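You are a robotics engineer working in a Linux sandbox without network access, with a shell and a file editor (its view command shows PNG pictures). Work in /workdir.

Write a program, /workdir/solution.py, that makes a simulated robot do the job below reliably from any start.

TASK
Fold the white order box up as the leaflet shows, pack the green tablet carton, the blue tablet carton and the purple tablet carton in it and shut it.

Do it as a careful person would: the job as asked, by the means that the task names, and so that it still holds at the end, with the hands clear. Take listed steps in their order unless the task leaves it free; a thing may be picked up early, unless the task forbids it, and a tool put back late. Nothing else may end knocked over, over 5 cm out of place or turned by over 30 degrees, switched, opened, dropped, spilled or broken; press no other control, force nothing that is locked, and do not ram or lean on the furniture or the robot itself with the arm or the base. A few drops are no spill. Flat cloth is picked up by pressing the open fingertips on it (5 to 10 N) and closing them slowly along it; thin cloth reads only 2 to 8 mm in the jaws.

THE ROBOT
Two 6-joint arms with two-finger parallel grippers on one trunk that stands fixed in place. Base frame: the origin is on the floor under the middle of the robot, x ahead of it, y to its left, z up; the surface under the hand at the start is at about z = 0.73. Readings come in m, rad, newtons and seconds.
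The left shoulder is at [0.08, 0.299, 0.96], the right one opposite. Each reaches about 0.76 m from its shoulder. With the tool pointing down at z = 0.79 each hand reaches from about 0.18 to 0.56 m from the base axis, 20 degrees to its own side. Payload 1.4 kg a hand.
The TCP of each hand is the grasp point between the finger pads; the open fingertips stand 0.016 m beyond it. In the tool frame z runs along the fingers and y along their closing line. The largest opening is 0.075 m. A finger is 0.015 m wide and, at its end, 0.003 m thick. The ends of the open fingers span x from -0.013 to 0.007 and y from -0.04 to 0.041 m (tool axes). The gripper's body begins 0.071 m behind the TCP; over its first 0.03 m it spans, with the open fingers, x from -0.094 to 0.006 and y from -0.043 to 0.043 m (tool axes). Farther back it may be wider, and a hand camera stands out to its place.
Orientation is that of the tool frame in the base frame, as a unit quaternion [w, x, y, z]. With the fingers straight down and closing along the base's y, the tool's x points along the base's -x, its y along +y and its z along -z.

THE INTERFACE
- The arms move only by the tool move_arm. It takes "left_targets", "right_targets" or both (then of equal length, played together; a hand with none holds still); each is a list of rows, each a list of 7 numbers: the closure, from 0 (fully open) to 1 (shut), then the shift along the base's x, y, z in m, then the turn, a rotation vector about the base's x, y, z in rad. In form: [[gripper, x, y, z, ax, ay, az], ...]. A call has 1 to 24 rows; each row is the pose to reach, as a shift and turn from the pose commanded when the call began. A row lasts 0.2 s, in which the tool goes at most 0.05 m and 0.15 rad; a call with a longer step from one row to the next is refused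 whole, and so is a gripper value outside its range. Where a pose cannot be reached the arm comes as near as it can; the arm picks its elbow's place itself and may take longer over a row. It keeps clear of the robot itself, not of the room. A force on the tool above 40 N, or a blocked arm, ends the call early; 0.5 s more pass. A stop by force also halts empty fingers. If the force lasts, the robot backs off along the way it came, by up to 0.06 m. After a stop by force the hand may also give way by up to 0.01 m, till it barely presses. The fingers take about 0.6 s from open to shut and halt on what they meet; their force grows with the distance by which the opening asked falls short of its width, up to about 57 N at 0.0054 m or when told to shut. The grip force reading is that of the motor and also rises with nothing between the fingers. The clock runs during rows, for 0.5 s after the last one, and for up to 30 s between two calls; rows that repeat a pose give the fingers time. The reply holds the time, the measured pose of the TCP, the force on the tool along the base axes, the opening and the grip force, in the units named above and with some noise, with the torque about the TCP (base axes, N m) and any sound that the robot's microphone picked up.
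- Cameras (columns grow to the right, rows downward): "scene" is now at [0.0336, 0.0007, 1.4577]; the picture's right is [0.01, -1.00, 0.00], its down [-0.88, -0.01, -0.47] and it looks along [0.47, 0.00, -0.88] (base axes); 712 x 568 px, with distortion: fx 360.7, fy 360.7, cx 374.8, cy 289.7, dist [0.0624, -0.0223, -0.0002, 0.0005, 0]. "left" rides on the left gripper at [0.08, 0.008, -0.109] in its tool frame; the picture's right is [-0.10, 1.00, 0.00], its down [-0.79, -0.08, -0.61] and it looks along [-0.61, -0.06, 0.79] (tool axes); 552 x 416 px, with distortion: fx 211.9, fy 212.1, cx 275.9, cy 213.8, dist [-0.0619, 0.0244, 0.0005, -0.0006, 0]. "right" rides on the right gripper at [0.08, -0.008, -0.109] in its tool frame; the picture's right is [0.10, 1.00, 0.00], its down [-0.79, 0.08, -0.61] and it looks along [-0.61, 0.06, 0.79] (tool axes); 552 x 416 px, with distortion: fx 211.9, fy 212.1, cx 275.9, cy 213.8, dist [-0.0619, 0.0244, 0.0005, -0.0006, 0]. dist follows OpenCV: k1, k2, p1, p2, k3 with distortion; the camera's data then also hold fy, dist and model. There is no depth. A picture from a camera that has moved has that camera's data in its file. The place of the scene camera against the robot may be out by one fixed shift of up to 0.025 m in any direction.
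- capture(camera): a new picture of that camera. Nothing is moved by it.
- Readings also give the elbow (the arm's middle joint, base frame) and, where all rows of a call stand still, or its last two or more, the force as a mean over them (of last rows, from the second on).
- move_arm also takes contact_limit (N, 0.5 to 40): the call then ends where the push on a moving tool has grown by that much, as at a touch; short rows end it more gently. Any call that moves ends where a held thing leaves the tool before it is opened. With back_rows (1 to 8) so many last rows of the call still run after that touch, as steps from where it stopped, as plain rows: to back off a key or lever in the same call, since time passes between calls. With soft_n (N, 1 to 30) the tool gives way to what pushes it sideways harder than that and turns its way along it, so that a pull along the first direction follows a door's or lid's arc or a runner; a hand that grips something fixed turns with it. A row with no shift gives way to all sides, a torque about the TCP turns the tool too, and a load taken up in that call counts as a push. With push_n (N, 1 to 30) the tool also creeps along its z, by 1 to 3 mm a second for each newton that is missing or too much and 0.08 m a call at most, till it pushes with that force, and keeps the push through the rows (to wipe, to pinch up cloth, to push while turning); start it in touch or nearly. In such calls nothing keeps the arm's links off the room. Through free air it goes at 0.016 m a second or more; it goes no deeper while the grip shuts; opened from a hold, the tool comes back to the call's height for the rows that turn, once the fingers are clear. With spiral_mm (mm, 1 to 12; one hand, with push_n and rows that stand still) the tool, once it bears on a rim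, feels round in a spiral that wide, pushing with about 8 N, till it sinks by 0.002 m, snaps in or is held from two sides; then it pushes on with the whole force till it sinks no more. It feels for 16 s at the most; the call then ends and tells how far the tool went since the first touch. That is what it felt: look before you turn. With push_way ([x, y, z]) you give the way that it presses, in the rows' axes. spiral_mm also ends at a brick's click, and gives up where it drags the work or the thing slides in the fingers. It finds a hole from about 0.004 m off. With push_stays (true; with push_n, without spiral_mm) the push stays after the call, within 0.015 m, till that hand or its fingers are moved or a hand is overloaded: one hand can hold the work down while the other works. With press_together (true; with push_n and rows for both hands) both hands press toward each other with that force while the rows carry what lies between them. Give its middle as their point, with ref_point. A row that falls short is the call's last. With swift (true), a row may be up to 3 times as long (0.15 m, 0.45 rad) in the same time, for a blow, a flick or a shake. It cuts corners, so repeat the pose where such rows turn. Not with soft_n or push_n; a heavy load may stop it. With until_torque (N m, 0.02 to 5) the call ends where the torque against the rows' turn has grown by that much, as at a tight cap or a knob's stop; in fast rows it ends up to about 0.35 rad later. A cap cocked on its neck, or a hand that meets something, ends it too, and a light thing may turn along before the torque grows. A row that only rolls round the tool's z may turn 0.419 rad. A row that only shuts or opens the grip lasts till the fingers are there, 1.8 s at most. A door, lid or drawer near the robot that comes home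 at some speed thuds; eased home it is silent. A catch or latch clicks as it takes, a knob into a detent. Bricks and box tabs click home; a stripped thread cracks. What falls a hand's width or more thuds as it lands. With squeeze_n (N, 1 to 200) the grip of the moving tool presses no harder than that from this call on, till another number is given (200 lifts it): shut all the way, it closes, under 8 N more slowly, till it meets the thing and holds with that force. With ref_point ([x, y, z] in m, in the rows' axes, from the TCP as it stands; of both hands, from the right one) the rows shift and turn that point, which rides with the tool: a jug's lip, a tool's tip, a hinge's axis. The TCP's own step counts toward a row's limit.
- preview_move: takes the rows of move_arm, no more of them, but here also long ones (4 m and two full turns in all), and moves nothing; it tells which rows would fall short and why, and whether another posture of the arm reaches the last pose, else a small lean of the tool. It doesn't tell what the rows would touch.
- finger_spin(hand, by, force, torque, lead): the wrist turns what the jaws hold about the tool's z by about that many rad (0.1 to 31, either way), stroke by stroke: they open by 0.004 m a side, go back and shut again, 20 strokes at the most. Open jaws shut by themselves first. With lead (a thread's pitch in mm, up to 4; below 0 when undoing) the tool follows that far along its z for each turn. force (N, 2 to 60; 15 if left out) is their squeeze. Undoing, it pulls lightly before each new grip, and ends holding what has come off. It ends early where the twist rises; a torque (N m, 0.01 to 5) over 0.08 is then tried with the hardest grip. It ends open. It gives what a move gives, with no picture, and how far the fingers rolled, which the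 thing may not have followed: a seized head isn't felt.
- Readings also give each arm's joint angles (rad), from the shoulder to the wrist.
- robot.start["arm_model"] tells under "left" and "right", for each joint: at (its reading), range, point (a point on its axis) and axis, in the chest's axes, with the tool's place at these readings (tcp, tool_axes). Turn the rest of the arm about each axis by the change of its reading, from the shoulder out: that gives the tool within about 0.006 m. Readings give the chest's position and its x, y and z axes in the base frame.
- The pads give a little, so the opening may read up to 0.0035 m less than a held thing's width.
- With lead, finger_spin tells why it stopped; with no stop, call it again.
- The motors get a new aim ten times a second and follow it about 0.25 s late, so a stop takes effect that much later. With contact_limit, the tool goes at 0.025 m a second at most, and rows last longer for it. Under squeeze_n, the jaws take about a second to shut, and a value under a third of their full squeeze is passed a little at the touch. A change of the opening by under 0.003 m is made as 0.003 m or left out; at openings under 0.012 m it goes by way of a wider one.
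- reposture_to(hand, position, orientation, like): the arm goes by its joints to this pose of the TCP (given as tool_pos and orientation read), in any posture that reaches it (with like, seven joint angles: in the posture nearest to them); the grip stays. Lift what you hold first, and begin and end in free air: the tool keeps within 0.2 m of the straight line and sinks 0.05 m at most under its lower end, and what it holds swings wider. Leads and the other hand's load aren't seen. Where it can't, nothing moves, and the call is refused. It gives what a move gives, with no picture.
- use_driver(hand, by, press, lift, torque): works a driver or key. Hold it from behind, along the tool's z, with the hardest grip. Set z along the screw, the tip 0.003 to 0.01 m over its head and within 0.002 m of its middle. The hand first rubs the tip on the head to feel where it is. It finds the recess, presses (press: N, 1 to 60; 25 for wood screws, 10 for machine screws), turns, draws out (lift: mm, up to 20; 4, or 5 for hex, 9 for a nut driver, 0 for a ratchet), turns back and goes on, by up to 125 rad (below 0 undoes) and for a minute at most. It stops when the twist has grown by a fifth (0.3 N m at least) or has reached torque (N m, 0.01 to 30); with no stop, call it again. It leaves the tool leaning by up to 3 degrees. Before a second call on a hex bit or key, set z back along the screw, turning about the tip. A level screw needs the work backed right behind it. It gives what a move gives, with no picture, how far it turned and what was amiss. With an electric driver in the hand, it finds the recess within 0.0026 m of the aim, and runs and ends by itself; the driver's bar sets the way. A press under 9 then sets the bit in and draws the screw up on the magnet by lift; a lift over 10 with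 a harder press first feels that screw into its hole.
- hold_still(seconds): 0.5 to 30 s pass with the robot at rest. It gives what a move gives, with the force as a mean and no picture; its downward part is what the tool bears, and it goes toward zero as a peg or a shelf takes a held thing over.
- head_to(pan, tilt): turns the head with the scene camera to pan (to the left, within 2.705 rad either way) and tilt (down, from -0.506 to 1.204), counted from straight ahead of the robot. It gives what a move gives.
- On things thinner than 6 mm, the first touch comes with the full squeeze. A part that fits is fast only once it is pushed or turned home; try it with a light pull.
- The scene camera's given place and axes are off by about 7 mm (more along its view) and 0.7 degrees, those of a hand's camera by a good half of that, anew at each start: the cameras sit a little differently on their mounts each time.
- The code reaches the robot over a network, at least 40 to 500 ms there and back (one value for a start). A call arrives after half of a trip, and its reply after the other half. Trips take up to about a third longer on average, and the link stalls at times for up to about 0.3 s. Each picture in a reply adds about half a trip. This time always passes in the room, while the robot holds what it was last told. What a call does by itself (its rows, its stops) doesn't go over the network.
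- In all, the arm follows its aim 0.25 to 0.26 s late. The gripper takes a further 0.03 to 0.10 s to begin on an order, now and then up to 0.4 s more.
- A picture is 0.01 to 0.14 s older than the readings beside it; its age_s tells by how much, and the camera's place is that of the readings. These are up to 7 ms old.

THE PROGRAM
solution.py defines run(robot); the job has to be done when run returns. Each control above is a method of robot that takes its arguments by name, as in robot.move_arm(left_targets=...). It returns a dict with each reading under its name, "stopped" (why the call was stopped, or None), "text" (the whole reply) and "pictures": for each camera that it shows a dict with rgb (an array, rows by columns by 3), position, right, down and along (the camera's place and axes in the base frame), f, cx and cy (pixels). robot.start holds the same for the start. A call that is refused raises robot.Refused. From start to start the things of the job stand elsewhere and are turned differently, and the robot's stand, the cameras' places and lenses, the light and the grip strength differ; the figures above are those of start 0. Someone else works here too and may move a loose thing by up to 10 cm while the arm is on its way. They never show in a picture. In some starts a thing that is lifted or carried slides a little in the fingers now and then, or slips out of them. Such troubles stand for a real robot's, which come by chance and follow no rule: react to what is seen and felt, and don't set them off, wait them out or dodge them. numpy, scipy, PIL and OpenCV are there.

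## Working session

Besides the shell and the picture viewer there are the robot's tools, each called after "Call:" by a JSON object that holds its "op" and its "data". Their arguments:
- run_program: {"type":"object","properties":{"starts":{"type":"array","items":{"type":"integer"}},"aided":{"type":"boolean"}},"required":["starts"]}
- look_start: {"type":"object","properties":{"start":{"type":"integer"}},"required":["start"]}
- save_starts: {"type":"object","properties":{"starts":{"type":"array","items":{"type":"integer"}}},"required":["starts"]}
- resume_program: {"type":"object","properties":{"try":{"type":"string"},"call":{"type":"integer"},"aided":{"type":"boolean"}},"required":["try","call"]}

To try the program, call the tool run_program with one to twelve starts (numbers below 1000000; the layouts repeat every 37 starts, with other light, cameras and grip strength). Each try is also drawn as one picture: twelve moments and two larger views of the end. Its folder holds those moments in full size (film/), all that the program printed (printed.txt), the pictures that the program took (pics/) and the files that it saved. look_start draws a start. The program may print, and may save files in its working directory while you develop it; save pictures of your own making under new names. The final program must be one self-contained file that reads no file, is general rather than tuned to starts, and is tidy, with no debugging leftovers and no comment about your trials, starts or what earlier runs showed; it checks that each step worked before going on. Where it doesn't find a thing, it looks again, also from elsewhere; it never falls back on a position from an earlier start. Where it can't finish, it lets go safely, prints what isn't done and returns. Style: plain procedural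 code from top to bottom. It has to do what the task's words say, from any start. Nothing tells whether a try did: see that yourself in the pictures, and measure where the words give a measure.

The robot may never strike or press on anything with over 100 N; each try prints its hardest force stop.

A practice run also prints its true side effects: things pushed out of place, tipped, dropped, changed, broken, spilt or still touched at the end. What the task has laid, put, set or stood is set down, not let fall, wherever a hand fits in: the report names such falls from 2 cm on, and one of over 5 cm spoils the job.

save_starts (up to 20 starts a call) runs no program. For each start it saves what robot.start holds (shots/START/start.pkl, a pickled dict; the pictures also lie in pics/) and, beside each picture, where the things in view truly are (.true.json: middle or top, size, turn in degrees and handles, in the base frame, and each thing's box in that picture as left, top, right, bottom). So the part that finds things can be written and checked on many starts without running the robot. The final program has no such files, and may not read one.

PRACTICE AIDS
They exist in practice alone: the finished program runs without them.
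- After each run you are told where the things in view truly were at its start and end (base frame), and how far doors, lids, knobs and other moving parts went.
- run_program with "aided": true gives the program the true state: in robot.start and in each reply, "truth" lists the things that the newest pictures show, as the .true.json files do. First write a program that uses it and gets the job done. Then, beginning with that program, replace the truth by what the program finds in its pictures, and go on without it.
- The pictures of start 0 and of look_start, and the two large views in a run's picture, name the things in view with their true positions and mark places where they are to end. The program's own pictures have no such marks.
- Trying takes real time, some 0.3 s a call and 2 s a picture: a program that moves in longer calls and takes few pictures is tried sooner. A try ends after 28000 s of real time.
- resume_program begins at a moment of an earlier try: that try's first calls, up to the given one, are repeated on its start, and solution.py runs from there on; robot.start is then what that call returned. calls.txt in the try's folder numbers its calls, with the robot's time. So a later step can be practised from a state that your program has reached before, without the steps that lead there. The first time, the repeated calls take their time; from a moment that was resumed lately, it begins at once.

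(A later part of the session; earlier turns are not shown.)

```bash
cd /workdir && cat c1.py c2.py
```

```text
"""Fold the white order box, pack the three tablet cartons in it and shut it."""
from types import SimpleNamespace

import cv2
import numpy as np
from scipy.spatial.transform import Rotation

S = SimpleNamespace()          # everything that the program knows at the moment
HANDS = ('left', 'right')
TABLE = 0.73
UP = np.array([0, 0, 1.0])


class Stuck(Exception):
    """The job can't go on; the text says what isn't done."""


class Halted(Exception):
    """A move ended before its last waypoint."""


def sind(a):
    return np.sin(np.radians(a))


def cosd(a):
    return np.cos(np.radians(a))


def dot(a, b):
    return (a * b).sum(-1)


def turn(vector):
    return Rotation.from_rotvec(vector).as_matrix()


def turn_vector(R):
    return Rotation.from_matrix(R).as_rotvec()


def about(axis, degrees):
    return turn(np.multiply.outer(np.radians(degrees), axis))


def wrap(degrees):
    return (degrees + 180) % 360 - 180


def other(hand):
    return HANDS[1 - HANDS.index(hand)]


# ---------------------------------------------------------------- the arms

SHOULDER = {'left': np.array([0.06, 0.3, 0.96]), 'right': np.array([0.06, -0.3, 0.96])}
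UPPER_ARM, FOREARM, ELBOW_BEND, HAND_LINK = 0.264, np.hypot(0.06, 0.245), np.arctan2(0.06, 0.245), 0.074
WRIST = np.array([0.044, 0, 0.1662])       # from the wrist to the TCP, tool axes
TIP = np.array([0, 0, 0.016])
DOWN = np.diag([-1.0, 1, -1])
JOINT_LOW = np.array([-2.5, -1.536, 0.3, -1.536, -1.536, -2.06])
JOINT_HIGH = np.array([2.5, 2.06, 3.05, 1.536, 1.536, 2.06])
JOINT_STIFFNESS = np.array([80, 80, 80, 10, 10, 10.0])
OPEN = 75.0                                # jaw openings are in mm


def joints_for(hand, p, R):
    """The six joint angles that put the TCP at p, R (any number of poses at once)."""
    z = R[..., 2]
    wrist = p - R @ WRIST - SHOULDER[hand]
    swing = np.arctan2(wrist[..., 1], wrist[..., 0])
    out = np.stack([np.cos(swing), np.sin(swing), 0 * swing], -1)
    pitch = np.arctan2(dot(z, out), z[..., 2]) % (2 * np.pi)
    axis = np.cos(pitch)[..., None] * out - np.sin(pitch)[..., None] * UP
    far = dot(wrist, out) - 0.02 - HAND_LINK * np.sin(pitch)
    high = wrist[..., 2] - HAND_LINK * np.cos(pitch)
    bend = np.arccos(np.clip((far ** 2 + high ** 2 - UPPER_ARM ** 2 - FOREARM ** 2) / (2 * UPPER_ARM * FOREARM), -1, 1))
    lift = np.arctan2(far, high) - np.arctan2(FOREARM * np.sin(bend), UPPER_ARM + FOREARM * np.cos(bend))
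    elbow = bend + ELBOW_BEND
    sideways = -np.arcsin(np.clip(dot(z, np.cross(UP, out)), -1, 1))
    roll = np.arctan2(dot(R[..., 0], np.cross(z, axis)), dot(R[..., 0], axis))
    return np.stack([swing, lift, elbow, pitch - lift - elbow, sideways, roll], -1)


def pose_for(hand, q):
    """The TCP's position, axes and Jacobian at the joint angles q."""
    out = np.array([np.cos(q[0]), np.sin(q[0]), 0])
    side = np.cross(UP, out)
    pitch = q[1] + q[2] + q[3]
    upper, fore, link, axis = (np.sin(a) * out + np.cos(a) * UP
                               for a in (q[1], q[1] + q[2] - ELBOW_BEND, pitch, pitch + np.pi / 2))
    z = np.cos(q[4]) * link - np.sin(q[4]) * side
    x = np.cos(q[5]) * axis + np.sin(q[5]) * np.cross(z, axis)
    R = np.stack([x, np.cross(z, x), z], 1)
    points = np.cumsum([SHOULDER[hand], 0.02 * out, UPPER_ARM * upper, FOREARM * fore, HAND_LINK * link, 0 * out], 0)
    p = points[5] + R @ WRIST
    axes = np.array([UP, side, side, side, axis, z])
    return p, R, np.vstack([np.cross(axes, p - points).T, axes.T])


def joint_margin(q):
    return np.minimum((q - JOINT_LOW) * [1, 1, 0.25, 1, 1, 1], JOINT_HIGH - q).min(-1)


def spheres(hand, p, R, opening):
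    """Centres and radii of spheres that cover the fingers (the first six), the hand and the forearm."""
    y = opening / 2000
    own = [(x, s * (y + dy), z, r) for x, dy, z, r in
           ((-0.001, 0.002, 0.009, 0.008), (-0.012, 0.005, -0.015, 0.016), (-0.028, 0.004, -0.05, 0.028)) for s in (1, -1)]
    own += [(x, s * 0.02, -0.09, 0.032) for x in (-0.068, -0.02) for s in (1, -1)]
    own = np.array(own + [(-0.044, 0, -0.125, 0.036), (-0.044, 0, -0.166, 0.04), (0.085, 0, -0.118, 0.032), (0.035, 0, -0.115, 0.022)])
    centres = p[..., None, :] + np.einsum('...ij,kj->...ki', R, own[:, :3])
    q = joints_for(hand, p, R)
    out = np.stack([np.cos(q[..., 0]), np.sin(q[..., 0]), 0 * q[..., 0]], -1)
    pitch = q[..., 1:4].sum(-1)
    link, axis, fore = (np.sin(a)[..., None] * out + np.cos(a)[..., None] * UP
                        for a in (pitch, pitch + np.pi / 2, q[..., 1] + q[..., 2] - ELBOW_BEND))
    wrist = centres[..., 11, :]
    arm = [wrist - 0.04 * axis] + [wrist - HAND_LINK * link - back * fore for back in (0, 0.06, 0.12, 0.18)]
    return np.concatenate([centres, np.stack(arm, -2)], -2), np.r_[own[:, 3], 0.038, 0.042, 0.04, 0.04, 0.04]


def gap(first, second):
    (a, ra), (b, rb) = first, second
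    return (np.linalg.norm(a[..., :, None, :] - b[..., None, :, :], axis=-1) - ra[:, None] - rb).min((-1, -2))


def read_pose(hand):
    R = Rotation.from_quat(np.roll(S.reply[hand + '_orientation'], -1)).as_matrix()
    return np.array(S.reply[hand + '_tool_pos']), R


def read_joints(hand):
    return joints_for(hand, *read_pose(hand))


def joint_error(hand):
    """How far the joints truly are from their readings, as far as the pictures have told."""
    return S.mean[ARM[hand]].reshape(2, 6).sum(0)


def pose(hand):
    return pose_for(hand, read_joints(hand) + joint_error(hand))[:2]


def opening(hand):
    return S.reply[hand + '_grip_width'] * 1000


def waypoint(point, R, jaws, force=(0, 0, 0), at=TIP):
    """The tool's point `at` is to be at `point` and to push with `force` there."""
    lever = R @ at
    return SimpleNamespace(p=point - lever, R=R, jaws=jaws, load=np.r_[force, np.cross(lever, force)])


def changed(w, **new):
    return SimpleNamespace(**{**vars(w), **new})


def forget_aim(hand):
    S.sent[hand] = read_pose(hand)
    S.last_q[hand] = read_joints(hand)
    p, R = pose(hand)
    S.aim[hand] = changed(S.aim[hand], p=p, R=R, load=np.zeros(6))


def steps_between(a, b, count):
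    swing = turn_vector(b.R @ a.R.T)
    return [changed(b, p=a.p + (b.p - a.p) * k, R=turn(swing * k) @ a.R, load=a.load + (b.load - a.load) * k)
            for k in np.arange(1, count + 1) / count]


def step_count(a, b, step, swing, push=np.inf):
    load = np.linalg.norm((b.load - a.load) * [1, 1, 0.6, 10, 10, 10])
    return 1 + int(max(np.linalg.norm(b.p - a.p) / step, np.linalg.norm(turn_vector(b.R @ a.R.T)) / swing, load / push))


def command_for(hand, w):
    """The pose to ask for so that the soft joints bring the tool to w and push as w says."""
    q = joints_for(hand, w.p, w.R) - joint_error(hand)
    S.heading[hand] = np.clip(S.heading[hand] + (q - S.last_q[hand]) / 0.001, -1, 1)
    S.last_q[hand] = q
    sag, friction = S.lag[hand].T
    q = q + sag + friction * S.heading[hand] + pose_for(hand, q)[2].T @ w.load / JOINT_STIFFNESS
    p, R = pose_for(hand, np.clip(q, JOINT_LOW + 0.005, JOINT_HIGH - 0.005))[:2]
    return changed(w, p=p, R=R, aim=w)


def learn_lag(hand, before):
    """After a free move: update each joint's sag and friction from how far it stayed behind."""
    q, asked = read_joints(hand), joints_for(hand, *S.sent[hand])
    for j, heading in enumerate(S.heading[hand]):
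        P = S.lag_cov[hand][j] = S.lag_cov[hand][j] + np.diag([0.0015, 0.001]) ** 2
        if abs(heading) > 0.99 and ((q[j] - before[j]) * heading > 0.002 or (S.last_q[hand][j] - q[j]) * heading > 0):
            H = np.array([1, heading])
            gain = P @ H / (H @ P @ H + 0.002 ** 2)
            S.lag[hand][j] = np.clip(S.lag[hand][j] + gain * (asked[j] - q[j] - H @ S.lag[hand][j]), [-0.025, 0], [0.025, 0.035])
            S.lag_cov[hand][j] = P - np.outer(gain, H @ P)


def move(paths, step=0.025, swing=0.1, free=False, **options):
    """Lead the hands through their waypoints together."""
    before = {hand: read_joints(hand) for hand in paths}
    aim = {hand: S.aim[hand] for hand in paths}
    sent = {hand: changed(aim[hand], p=S.sent[hand][0], R=S.sent[hand][1]) for hand in paths}
    rows = {hand: [] for hand in paths}
    for targets in zip(*paths.values()):
        count = max(step_count(aim[hand], w, step, swing, 4) for hand, w in zip(paths, targets))
        for steps in zip(*(steps_between(aim[hand], w, count) for hand, w in zip(paths, targets))):
            asked = {hand: command_for(hand, w) for hand, w in zip(paths, steps)}
            parts = max(step_count(sent[hand], asked[hand], 0.048, 0.145) for hand in paths)
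            for hand in paths:
                rows[hand] += steps_between(sent[hand], asked[hand], parts)
            sent = asked
        aim = dict(zip(paths, targets))
    for first in range(0, max(map(len, rows.values())), 24):
        call = {hand + '_targets': [np.r_[np.clip(1 - w.jaws / OPEN, 0, 1), w.p - S.sent[hand][0],
                                          turn_vector(w.R @ S.sent[hand][1].T)].tolist()
                                    for w in rows[hand][first:first + 24]] for hand in paths}
        S.reply = S.robot.move_arm(**call, **options)
        for hand in paths:
            last = rows[hand][first:first + 24][-1]
            S.sent[hand], S.aim[hand] = (last.p, last.R), last.aim
        short = [hand for hand in HANDS if S.reply['stopped'] or hand + ' hand out of reach' in S.reply['text']]
        for hand in short:
            forget_aim(hand)
        if S.reply['stopped'] or short and not free:
            raise Halted(S.reply['stopped'] or 'out of reach')
    for hand in paths:
        if free and hand not in short and read_joints(hand)[2] > 0.8:
            learn_lag(hand, before[hand])


def go(hand, *path, **options):
    move({hand: path}, **options)


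def wait(seconds=0.5):
    S.reply = S.robot.hold_still(seconds=seconds)


def settle(hand, tolerance=0.0015):
    """Take out what the joints' friction left of the last free move."""
    for _ in range(2):
        if np.linalg.norm(pose(hand)[0] - S.aim[hand].p) > tolerance:
            S.last_q[hand] = read_joints(hand)
            go(hand, S.aim[hand], free=True)


def raised(w, height, **new):
    return changed(w, p=w.p + height * UP, load=np.zeros(6), **new)


# ---------------------------------------------------------------- the box's shape

def mirrored(outline):
    return [(-x, y) for x, y in outline[::-1]]


def symmetric(half):
    return half + mirrored(half)


CARD = 0.003
SIDE = [(86.5, -53.3), (127.2, -53.3), (127.2, 53.3), (86.5, 53.3)]
FRONT_EAR = [(88.7, -53.3), (88.7, -105.5), (115, -105.5), (125, -86), (125, -53.3)]
BACK_EAR = [(125.2, 53.3), (125.2, 79), (115, 99.3), (88.9, 99.3), (88.9, 53.3)]
WING = [(82, 101), (88, 102.7), (94, 106.3), (101, 113.7), (108.5, 125), (115, 139), (115, 179.3), (82, 192.3)]
SLOT = [(29.4, -52), (29.4, -48), (65, -48), (65, -52)]
SLOTS = [SLOT, mirrored(SLOT)]
# Each panel on the flat blank (mm; x to the box's right, y toward the lid):
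# what it hangs on, a point of its crease, the way from the crease into it, and its outline.
PANELS = {
    'floor': (None, (0, 0), (0, 1), symmetric([(86.5, -56.5), (86.5, 56.5)])),
    'right side': ('floor', (86.5, 0), (1, 0), SIDE),
    'left side': ('floor', (-86.5, 0), (-1, 0), mirrored(SIDE)),
    'right front ear': ('right side', (107, -53.3), (0, -1), FRONT_EAR),
    'left front ear': ('left side', (-107, -53.3), (0, -1), mirrored(FRONT_EAR)),
    'right back ear': ('right side', (107, 53.3), (0, 1), BACK_EAR),
    'left back ear': ('left side', (-107, 53.3), (0, 1), mirrored(BACK_EAR)),
    'front wall': ('floor', (0, -56.5), (0, -1), symmetric([(86.5, -97.6), (86.5, -56.5)])),
    'wall top': ('front wall', (0, -97.6), (0, -1), symmetric([(83.3, -104.4), (83.3, -97.6)])),
    'inner wall': ('wall top', (0, -104.4), (0, -1), symmetric(
        [(29.5, -142.2), (31, -145.3), (63.5, -145.3), (65, -142.2), (80.5, -142.2), (83.2, -104.4)])),
    'back wall': ('floor', (0, 56.5), (0, 1), symmetric([(86.5, 56.5), (86.5, 96.5), (82, 97.6)])),
    'lid': ('back wall', (0, 97.6), (0, 1), symmetric([(82, 97.6), (82, 199), (76.5, 200.6)])),
    'right lid wing': ('lid', (82, 159), (1, 0), WING),
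    'left lid wing': ('lid', (-82, 159), (-1, 0), mirrored(WING)),
    'lid flap': ('lid', (0, 200.6), (0, 1), symmetric([(76.5, 200.6), (65.5, 233.3)])),
}
NAMES = list(PANELS)

# One Kalman filter holds the box (x, y, turn and the 14 fold angles), the error of the scene camera
# and, for each arm, the lasting and the momentary errors of its joints.
BOX, SCENE = slice(0, 17), slice(17, 23)
ARM = {'left': slice(23, 35), 'right': slice(35, 47)}
FOLD = {name: 2 + i for i, name in enumerate(NAMES) if i}


def angle(name):
    return S.mean[FOLD[name]]


def expect(index, value, spread):
    """Replace what the filter holds at index by a new guess."""
    index = np.arange(len(S.mean))[index].reshape(-1)
    S.mean[index] = value
    S.cov[index, :] = S.cov[:, index] = 0
    S.cov[index, index] = np.square(spread)


def loosen(shift, degrees):
    """The box may have slid by about so much."""
    S.cov[:3, :3] += np.diag([shift, shift, degrees]) ** 2


def panel_frames(box):
    """For each panel, the turn and the shift that take the flat blank to where it is."""
    R, t = [about(UP, box[2])], [np.array([box[0], box[1], TABLE + CARD / 2])]
    for fold, (parent, crease, (x, y), _) in zip(box[3:], list(PANELS.values())[1:]):
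        j, crease = NAMES.index(parent), np.array([*crease, 0]) / 1000
        K = np.array([[0, 0, -x], [0, 0, -y], [x, y, 0]])
        F = np.eye(3) + sind(fold) * K + (1 - cosd(fold)) * K @ K
        R.append(R[j] @ F)
        t.append(t[j] + R[j] @ (crease - F @ crease))
    return np.array(R), np.array(t)


def panel_corners(box):
    return [np.c_[np.array(panel[3]) / 1000, np.zeros(len(panel[3]))] @ R.T + t
            for panel, R, t in zip(PANELS.values(), *panel_frames(box))]


def cut_edge_points():
    """Points along all cut edges of the blank: panel number, x, y and the outward direction."""
    points = []
    for k, panel in enumerate(PANELS.values()):
        others = [np.float32(PANELS[name][3]) for name in NAMES if name != NAMES[k]]
        for outline in [panel[3]] + (SLOTS if k == 0 else []):
            for a, b in zip(np.array(outline, float), np.roll(outline, -1, 0)):
                length = np.linalg.norm(b - a)
                out = (b - a)[::-1] * [1, -1] / length
                count = int(length / 4 + 0.5)
                for p in a + np.outer((np.arange(count) + 0.5) / count, b - a):
                    if all(cv2.pointPolygonTest(o, tuple(p + 0.7 * out), False) <= 0 for o in others):
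                        points.append((k, *p / 1000, *out))
    return np.array(points)


EDGE = cut_edge_points()
OWNER = EDGE[:, 0].astype(int)


def inside(outline, p):
    a = np.array(outline) / 1000
    b = np.roll(a, -1, 0)
    x, y = p[:, :1], p[:, 1:2]
    crossing = a[:, 0] + (y - a[:, 1]) * (b[:, 0] - a[:, 0]) / (b[:, 1] - a[:, 1] + 1e-12)
    return (((a[:, 1] > y) != (b[:, 1] > y)) & (x < crossing)).sum(1) % 2 == 1


def ray_hits(eye, points, R, t):
    """For each panel, where the rays from the eye to the points meet it: 1 at the point, inf if missed."""
    hits = np.full((len(R), len(points)), np.inf)
    for k, panel in enumerate(PANELS.values()):
        start, way = (eye - t[k]) @ R[k], (points - eye) @ R[k]
        share = (np.sign(start[2]) * CARD / 2 - start[2]) / (way[:, 2] + 1e-12)
        p = start + share[:, None] * way
        met = (share > 0) & inside(panel[3], p)
        if k == 0:
            met &= ~inside(SLOTS[0], p) & ~inside(SLOTS[1], p)
        hits[k, met] = share[met]
    return hits


# ---------------------------------------------------------------- pictures

def project(view, points):
    d = (points - view.at) @ view.R
    x, y = np.moveaxis(d[..., :2] / np.maximum(d[..., 2:], 1e-3), -1, 0)
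    k1, k2, p1, p2, k3 = view.dist
    r = np.minimum(x * x + y * y, 3)
    s = 1 + r * (k1 + r * (k2 + r * k3))
    uv = np.stack([x * s + 2 * p1 * x * y + p2 * (r + 2 * x * x), y * s + p1 * (r + 2 * y * y) + 2 * p2 * x * y], -1)
    return uv * view.focal + view.middle


def sample(image, uv):
    flat = np.clip(uv.reshape(-1, uv.shape[-2], 2), -9999, 9999).astype(np.float32)
    return cv2.remap(image, flat[..., 0], flat[..., 1], cv2.INTER_LINEAR).reshape(uv.shape[:-1] + image.shape[2:])


def nudged(view, nudge):
    R = turn(nudge[3:])
    return changed(view, at=view.pivot + nudge[:3] + R @ (view.at - view.pivot), R=R @ view.R, pivot=view.pivot + nudge[:3])


def develop(picture):
    """A picture as brightness, warmth of colour and a mask of what the dark robot doesn't hide."""
    u, _, v = np.linalg.svd(np.array([picture['right'], picture['down'], picture['along']], float).T)
    rgb = cv2.GaussianBlur(picture['rgb'].astype(np.float32), (0, 0), 0.7) + 6
    light = np.log(rgb.mean(2))
    dark = cv2.morphologyEx(np.uint8(light < np.percentile(light, 90) - 0.95), cv2.MORPH_OPEN, np.ones((5, 5)))
    at = np.array(picture['position'], float)
    return SimpleNamespace(at=at, pivot=at, R=u @ v, dist=picture['dist'], focal=np.array([picture['f'], picture['fy']]),
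                           middle=np.array([picture['cx'], picture['cy']]), rgb=rgb, light=light,
                           warm=np.log(rgb[..., 0] / rgb[..., 2]), seen=1 - np.float32(cv2.dilate(dark, np.ones((7, 7)))))


# The outline of a fingertip as its hand's camera sees it: a point (mm; y from the pad outward)
# and a direction out of the finger, in tool axes.
FINGERTIP = np.array([(x, 0.3, z, 0, -1, 0) for x, z in ((4, 16), (1, 16), (-2, 16), (-4.5, 16), (-7.5, 14), (-10, 11.5))]
                     + [(7, y, z, 0, 1, 0.3) for y, z in ((2.8, 13), (3.4, 10), (4.1, 6), (4.8, 2), (5.6, -3), (6.6, -8))]
                     + [(6.6, 1.7, 15.4, 0.8, 0, 0.6)] * 3) / 1000
MOUNT_SHIFTS = np.stack(np.meshgrid(*[np.arange(-9, 9.1, 0.6) / 1000] * 3), -1).reshape(-1, 3)


def mount_shift(hand, view, p, R):
    """Where the camera truly sits on the hand (read at p, R), from where its pictures show the open fingertips."""
    if opening(hand) > OPEN - 0.5 and S.mount_looks[hand] < 8:
        tips = np.vstack([(FINGERTIP + [0, OPEN / 2000, 0, 0, 0, 0]) * [1, s, 1, 1, s, 1] for s in (1, -1)])
        outside, within = (sample(view.light, project(view, (tips[:, :3] + s * tips[:, 3:] - MOUNT_SHIFTS[:, None]) @ R.T + p))
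                           for s in (0.9, -0.9))
        S.mount_score[hand] += np.clip(outside - within, -1, 1).sum(1)
        S.mount_looks[hand] += 1
    score = S.mount_score[hand] / max(S.mount_looks[hand], 1) - dot(MOUNT_SHIFTS, MOUNT_SHIFTS) / 0.015 ** 2
    weight = np.exp((score - score.max()) * 2)
    return weight @ MOUNT_SHIFTS / weight.sum()


def picture(camera):
    """A new picture, placed as well as is known, and how the filter's state moves that camera."""
    wait()
    view = develop(S.robot.capture(camera=camera)['pictures'][camera])
    link = np.zeros((23, len(S.mean)))
    link[:17, BOX] = np.eye(17)
    if camera == 'scene':
        link[17:, SCENE] = np.eye(6)
        return changed(nudged(view, S.mean[SCENE]), link=link, camera=camera)
    p, R = read_pose(camera)
    mount_at, mount_R = S.mount.setdefault(camera, ((view.at - p) @ R, R.T @ view.R))
    R = view.R @ mount_R.T
    p = view.at - R @ mount_at
    mount_at = mount_at + mount_shift(camera, view, p, R)
    expect(slice(ARM[camera].start + 6, ARM[camera].stop), 0, np.radians([0.15, 0.15, 0.2, 0.35, 0.35, 0.3]))
    p, R, J = pose_for(camera, joints_for(camera, p, R) + joint_error(camera))
    link[17:, ARM[camera]] = np.hstack([J, J])
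    return changed(view, at=p + R @ mount_at, pivot=p, R=R @ mount_R, link=link, camera=camera)


def visible(view, points):
    d = (points - view.at) @ view.R
    return (np.hypot(d[..., 0], d[..., 1]) < 1.7 * d[..., 2]) & (sample(view.seen, project(view, points)) > 0.99)


def ground_grid(centre, reach, step):
    x, y = np.meshgrid(*[c + np.arange(-round(reach / step), round(reach / step) + 1) * step for c in centre[:2]], indexing='ij')
    return np.stack([x, y, np.full_like(x, TABLE)], -1)


def add_whiteness(view, box):
    """Rate each pixel from 0 (as warm as the table, or dark) to 1 (as neutral as the card)."""
    ground = ground_grid(box, 0.26, 0.008).reshape(-1, 3)
    ground = ground[visible(view, ground) & (np.hypot(*(ground[:, :2] - box[:2]).T) < 0.26)]
    if len(ground) < 50:
        view.white = 0 * view.light
        return
    warm, light = (sample(image, project(view, ground)) for image in (view.warm, view.light))
    bright = light > np.percentile(light, 90) - 0.5
    table = np.percentile(warm[bright], 93)
    for _ in range(3):
        table = np.median(warm[bright & (warm > table - 0.09)])
    card = bright & (warm < table - 0.13) & (warm > table - 0.42)
    card = np.median(warm[card]) if card.sum() > 20 else table - 0.25
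    lit = np.clip((view.light - np.percentile(light, 80) + 1.1) / 0.5, 0, 1)
    view.white = np.float32(np.clip((table - view.warm) / (table - card), 0, 1) * lit)
    view.levels = table, card


def edge_places(box, face):
    R, t = panel_frames(box)
    return np.einsum('nij,nj->ni', R[OWNER], np.c_[EDGE[:, 1:3], face * CARD / 2]) + t[OWNER]


def contour(view, box):
    """The cut edges as the view would show them: pixel, direction across and how much each counts."""
    R, t = panel_frames(box)
    face = np.sign(dot(view.at - t, R[:, :, 2]))[OWNER]
    points = edge_places(box, face)
    normal = R[OWNER, :, 2]
    out = np.einsum('nij,nj->ni', R[OWNER, :, :2], EDGE[:, 3:])
    uv = project(view, points)
    along = project(view, points + 0.001 * np.cross(normal, out)) - uv
    size = np.linalg.norm(along, axis=1)
    across = along[:, ::-1] * [1, -1] / (size[:, None] + 1e-9)
    spread = dot(project(view, points + 0.001 * out) - uv, across)
    across *= np.sign(spread)[:, None]
    beside = points + out * (0.0015 / np.maximum(abs(spread), 0.3))[:, None]
    hits = ray_hits(view.at, np.vstack([points, beside]), R, t)
    hits[np.tile(OWNER, 2), np.arange(2 * len(points))] = np.inf
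    before, behind = hits.min(0).reshape(2, -1)
    cut_shows = dot(project(view, points - (face * CARD)[:, None] * normal) - uv, across) > 0.8
    weight = ((before > 0.985) & visible(view, points)) * np.minimum(size * 4, 3) / 3
    return SimpleNamespace(uv=uv, across=across, face=face, weight=weight, plain=np.isinf(behind) | cut_shows)


def edge_strength(view, edges, reach, span):
    """How much the picture looks like each edge at each offset across it."""
    offsets = np.arange(-reach - span, reach + span + 0.01, 0.5)
    lines = edges.uv[:, None] + offsets[:, None] * edges.across[:, None]
    m = int(2 * span)
    kernel = np.r_[np.ones(m), 0, -np.ones(m)][None] / m
    white, light = (cv2.filter2D(sample(image, lines), -1, kernel)[:, m:-m] for image in (view.white, view.light))
    clear = cv2.erode(np.float32(sample(view.seen, lines) > 0.99), np.ones((1, 2 * m + 1)))[:, m:-m]
    shade = np.where(edges.plain, 0.5, 1)[:, None] * np.minimum(abs(light) * 4, 0.6)
    return offsets[m:-m], np.maximum(white, shade) * clear


def agreement(view, box, reach=1):
    """For each edge point, its weight and how well the picture bears it out."""
    edges = contour(view, box)
    return edges.weight, np.minimum(edge_strength(view, edges, reach, 1.5)[1].max(1), 0.5) * 2


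def fit(view, guess, prior, reaches):
    """Pull the box and the camera (17 + 6 numbers) from the guess onto the edges in the picture."""
    start = np.r_[S.mean[BOX], np.zeros(6)]
    state = np.r_[guess, np.zeros(23 - len(guess))]
    probes = np.r_[1e-4, 1e-4, np.full(15, 0.05), np.full(3, 1e-4), np.full(3, 5e-4)]
    for reach in reaches:
        edges = contour(nudged(view, state[17:]), state[BOX])
        offsets, strength = edge_strength(view, edges, reach, max(1.5, reach // 5))
        J = np.stack([dot(project(nudged(view, s[17:]), edge_places(s[BOX], edges.face)) - edges.uv, edges.across)
                      for s in state + np.diag(probes)], 1) / probes
        change = np.zeros(23)
        for width in np.maximum(reach * np.array([0.7, 0.5, 0.35, 0.25]), 0.8):
            vote = np.maximum(strength - 0.12, 0) ** 2 * np.exp(-0.5 * ((offsets - (J @ change)[:, None]) / width) ** 2)
            total = vote.sum(1)
            weighted = J.T * edges.weight * total / (total + 0.15) / (width ** 2 + 1) / 3
            information = weighted @ J
            pull = np.linalg.solve(np.eye(23) + information @ prior,
                                   weighted @ (vote @ offsets / (total + 1e-9) + J @ (state - start)))
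            change = start + prior @ pull - state
        state = state + change
    weight, match = agreement(nudged(view, state[17:]), state[BOX])
    return SimpleNamespace(state=state, pull=pull, information=information, quality=weight @ match / (weight.sum() + 10),
                           score=weight @ (match - 0.4))


def search(view, reach, turns):
    """The pose near the expected one at which the box's outline best covers the white in the picture."""
    step, box = 0.004, S.mean[BOX]
    ground = ground_grid(box, reach + 0.28, step)
    white = np.float32((2 * sample(view.white, project(view, ground)) - 1) * visible(view, ground))
    best = (-np.inf, box)
    for degrees in turns:
        turned = box + degrees * np.eye(17)[2]
        shape = np.zeros((141, 141), np.uint8)
        for corners in panel_corners(turned):
            shadow = view.at + (corners - view.at) * (view.at[2] - TABLE) / np.maximum(view.at[2] - corners[:, 2:], 0.02)
            cv2.fillPoly(shape, [np.int32(((shadow[:, 1::-1] - box[1::-1]) / step + 70) * 16)], 1, shift=4)
        rim = np.ones((7, 7))
        pattern = 2.0 * shape - cv2.dilate(shape, rim) - 0.7 * cv2.erode(shape, rim)
        scores = cv2.matchTemplate(white, np.float32(pattern), cv2.TM_CCORR)
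        shift = np.array(np.unravel_index(scores.argmax(), scores.shape)) - (len(scores) - 1) / 2
        if scores.max() > best[0]:
            best = (scores.max(), turned + np.r_[shift * step, np.zeros(15)])
    return best[1]


def scan(view, box, direction, values):
    """The box with the fold (a direction in its state) set to the value that the picture bears out best."""
    base = box - direction * (box @ (direction > 0))
    scores = []
    for value in values:
        weight, match = agreement(view, base + direction * value, 2)
        scores.append(weight @ (match - 0.4))
    return base + direction * values[np.argmax(scores)]


def believe(view, result):
    """Take a fit into the filter; gives the view with its camera put right."""
    spread = S.cov @ view.link.T
    S.mean = S.mean + spread @ result.pull
    S.cov = S.cov - spread @ np.linalg.solve(np.eye(23) + result.information @ view.link @ spread, result.information) @ spread.T
    S.cov = (S.cov + S.cov.T) / 2
    if view.camera != 'scene':
        p, R = pose(view.camera)
        S.aim[view.camera] = changed(S.aim[view.camera], p=p, R=R)
    return nudged(view, result.state[17:])


def fold_direction(name):
    direction = np.zeros(17)
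    if name == 'hem':
        direction[[FOLD['wall top'], FOLD['inner wall']]] = 0.6, 0.4
    else:
        direction[FOLD[name]] = 1
    return direction


def look(camera, unsure=None, reach=0.03, turns=range(-12, 13, 3)):
    """Update the box from a new picture; `unsure` names folds with the range in which each may lie.

    Gives the view, or None if the box isn't seen near where it was expected.
    """
    view = picture(camera)
    add_whiteness(view, S.mean[BOX])
    loosen(0.0005, 0.2)
    S.cov[3:17, 3:17] += np.diag(S.mean[3:17] > 3) * 0.7 ** 2
    prior = view.link @ S.cov @ view.link.T
    results = [fit(view, guess, prior, (12, 8, 4, 3, 2)) for guess in (S.mean[BOX], search(view, reach, turns))]
    result = max(results, key=lambda r: r.score)
    for name, (low, high) in (unsure or {}).items():
        direction = fold_direction(name)
        box = scan(nudged(view, result.state[17:]), result.state[BOX], direction, np.arange(low, high + 1, 3))
        for index in np.flatnonzero(direction):
            expect(index, box[index], 10)
        result = fit(view, np.r_[box, result.state[17:]], view.link @ S.cov @ view.link.T, (6, 4, 3, 2))
    S.quality = result.quality
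    return believe(view, result) if result.quality > 0.5 else None


def wake(robot):
    S.robot, S.reply = robot, robot.start
    S.mean, S.cov = np.zeros(47), np.zeros((47, 47))
    expect(SCENE, 0, [0.012] * 3 + [0.009] * 3)
    S.sent, S.aim, S.last_q, S.heading, S.lag, S.lag_cov, S.mount, S.mount_score, S.mount_looks = ({} for _ in range(9))
    for hand in HANDS:
        # The joints may be off by degrees, but in such a way that the TCP is off by millimetres only.
        J = pose_for(hand, joints_for(hand, SHOULDER[hand] * [6, 0.4, 0.85], DOWN))[2][:3]
        information = np.diag(np.radians([1, 2.5, 2.5, 2.5, 1.8, 3.5]) ** -2) + J.T @ J / 0.005 ** 2
        lasting = slice(ARM[hand].start, ARM[hand].start + 6)
        S.cov[lasting, lasting] = np.linalg.inv(information)
        S.aim[hand] = waypoint(UP, DOWN, min(opening(hand), OPEN))
        forget_aim(hand)
        S.heading[hand] = np.zeros(6)
        S.lag[hand] = np.array([[0, friction] for friction in (0.004, 0.02, 0.014, 0.018, 0.012, 0.012)])
        S.lag_cov[hand] = np.array([np.diag([0.004, 0.005]) ** 2] * 6)
        S.mount_score[hand], S.mount_looks[hand] = np.zeros(len(MOUNT_SHIFTS)), 0
```

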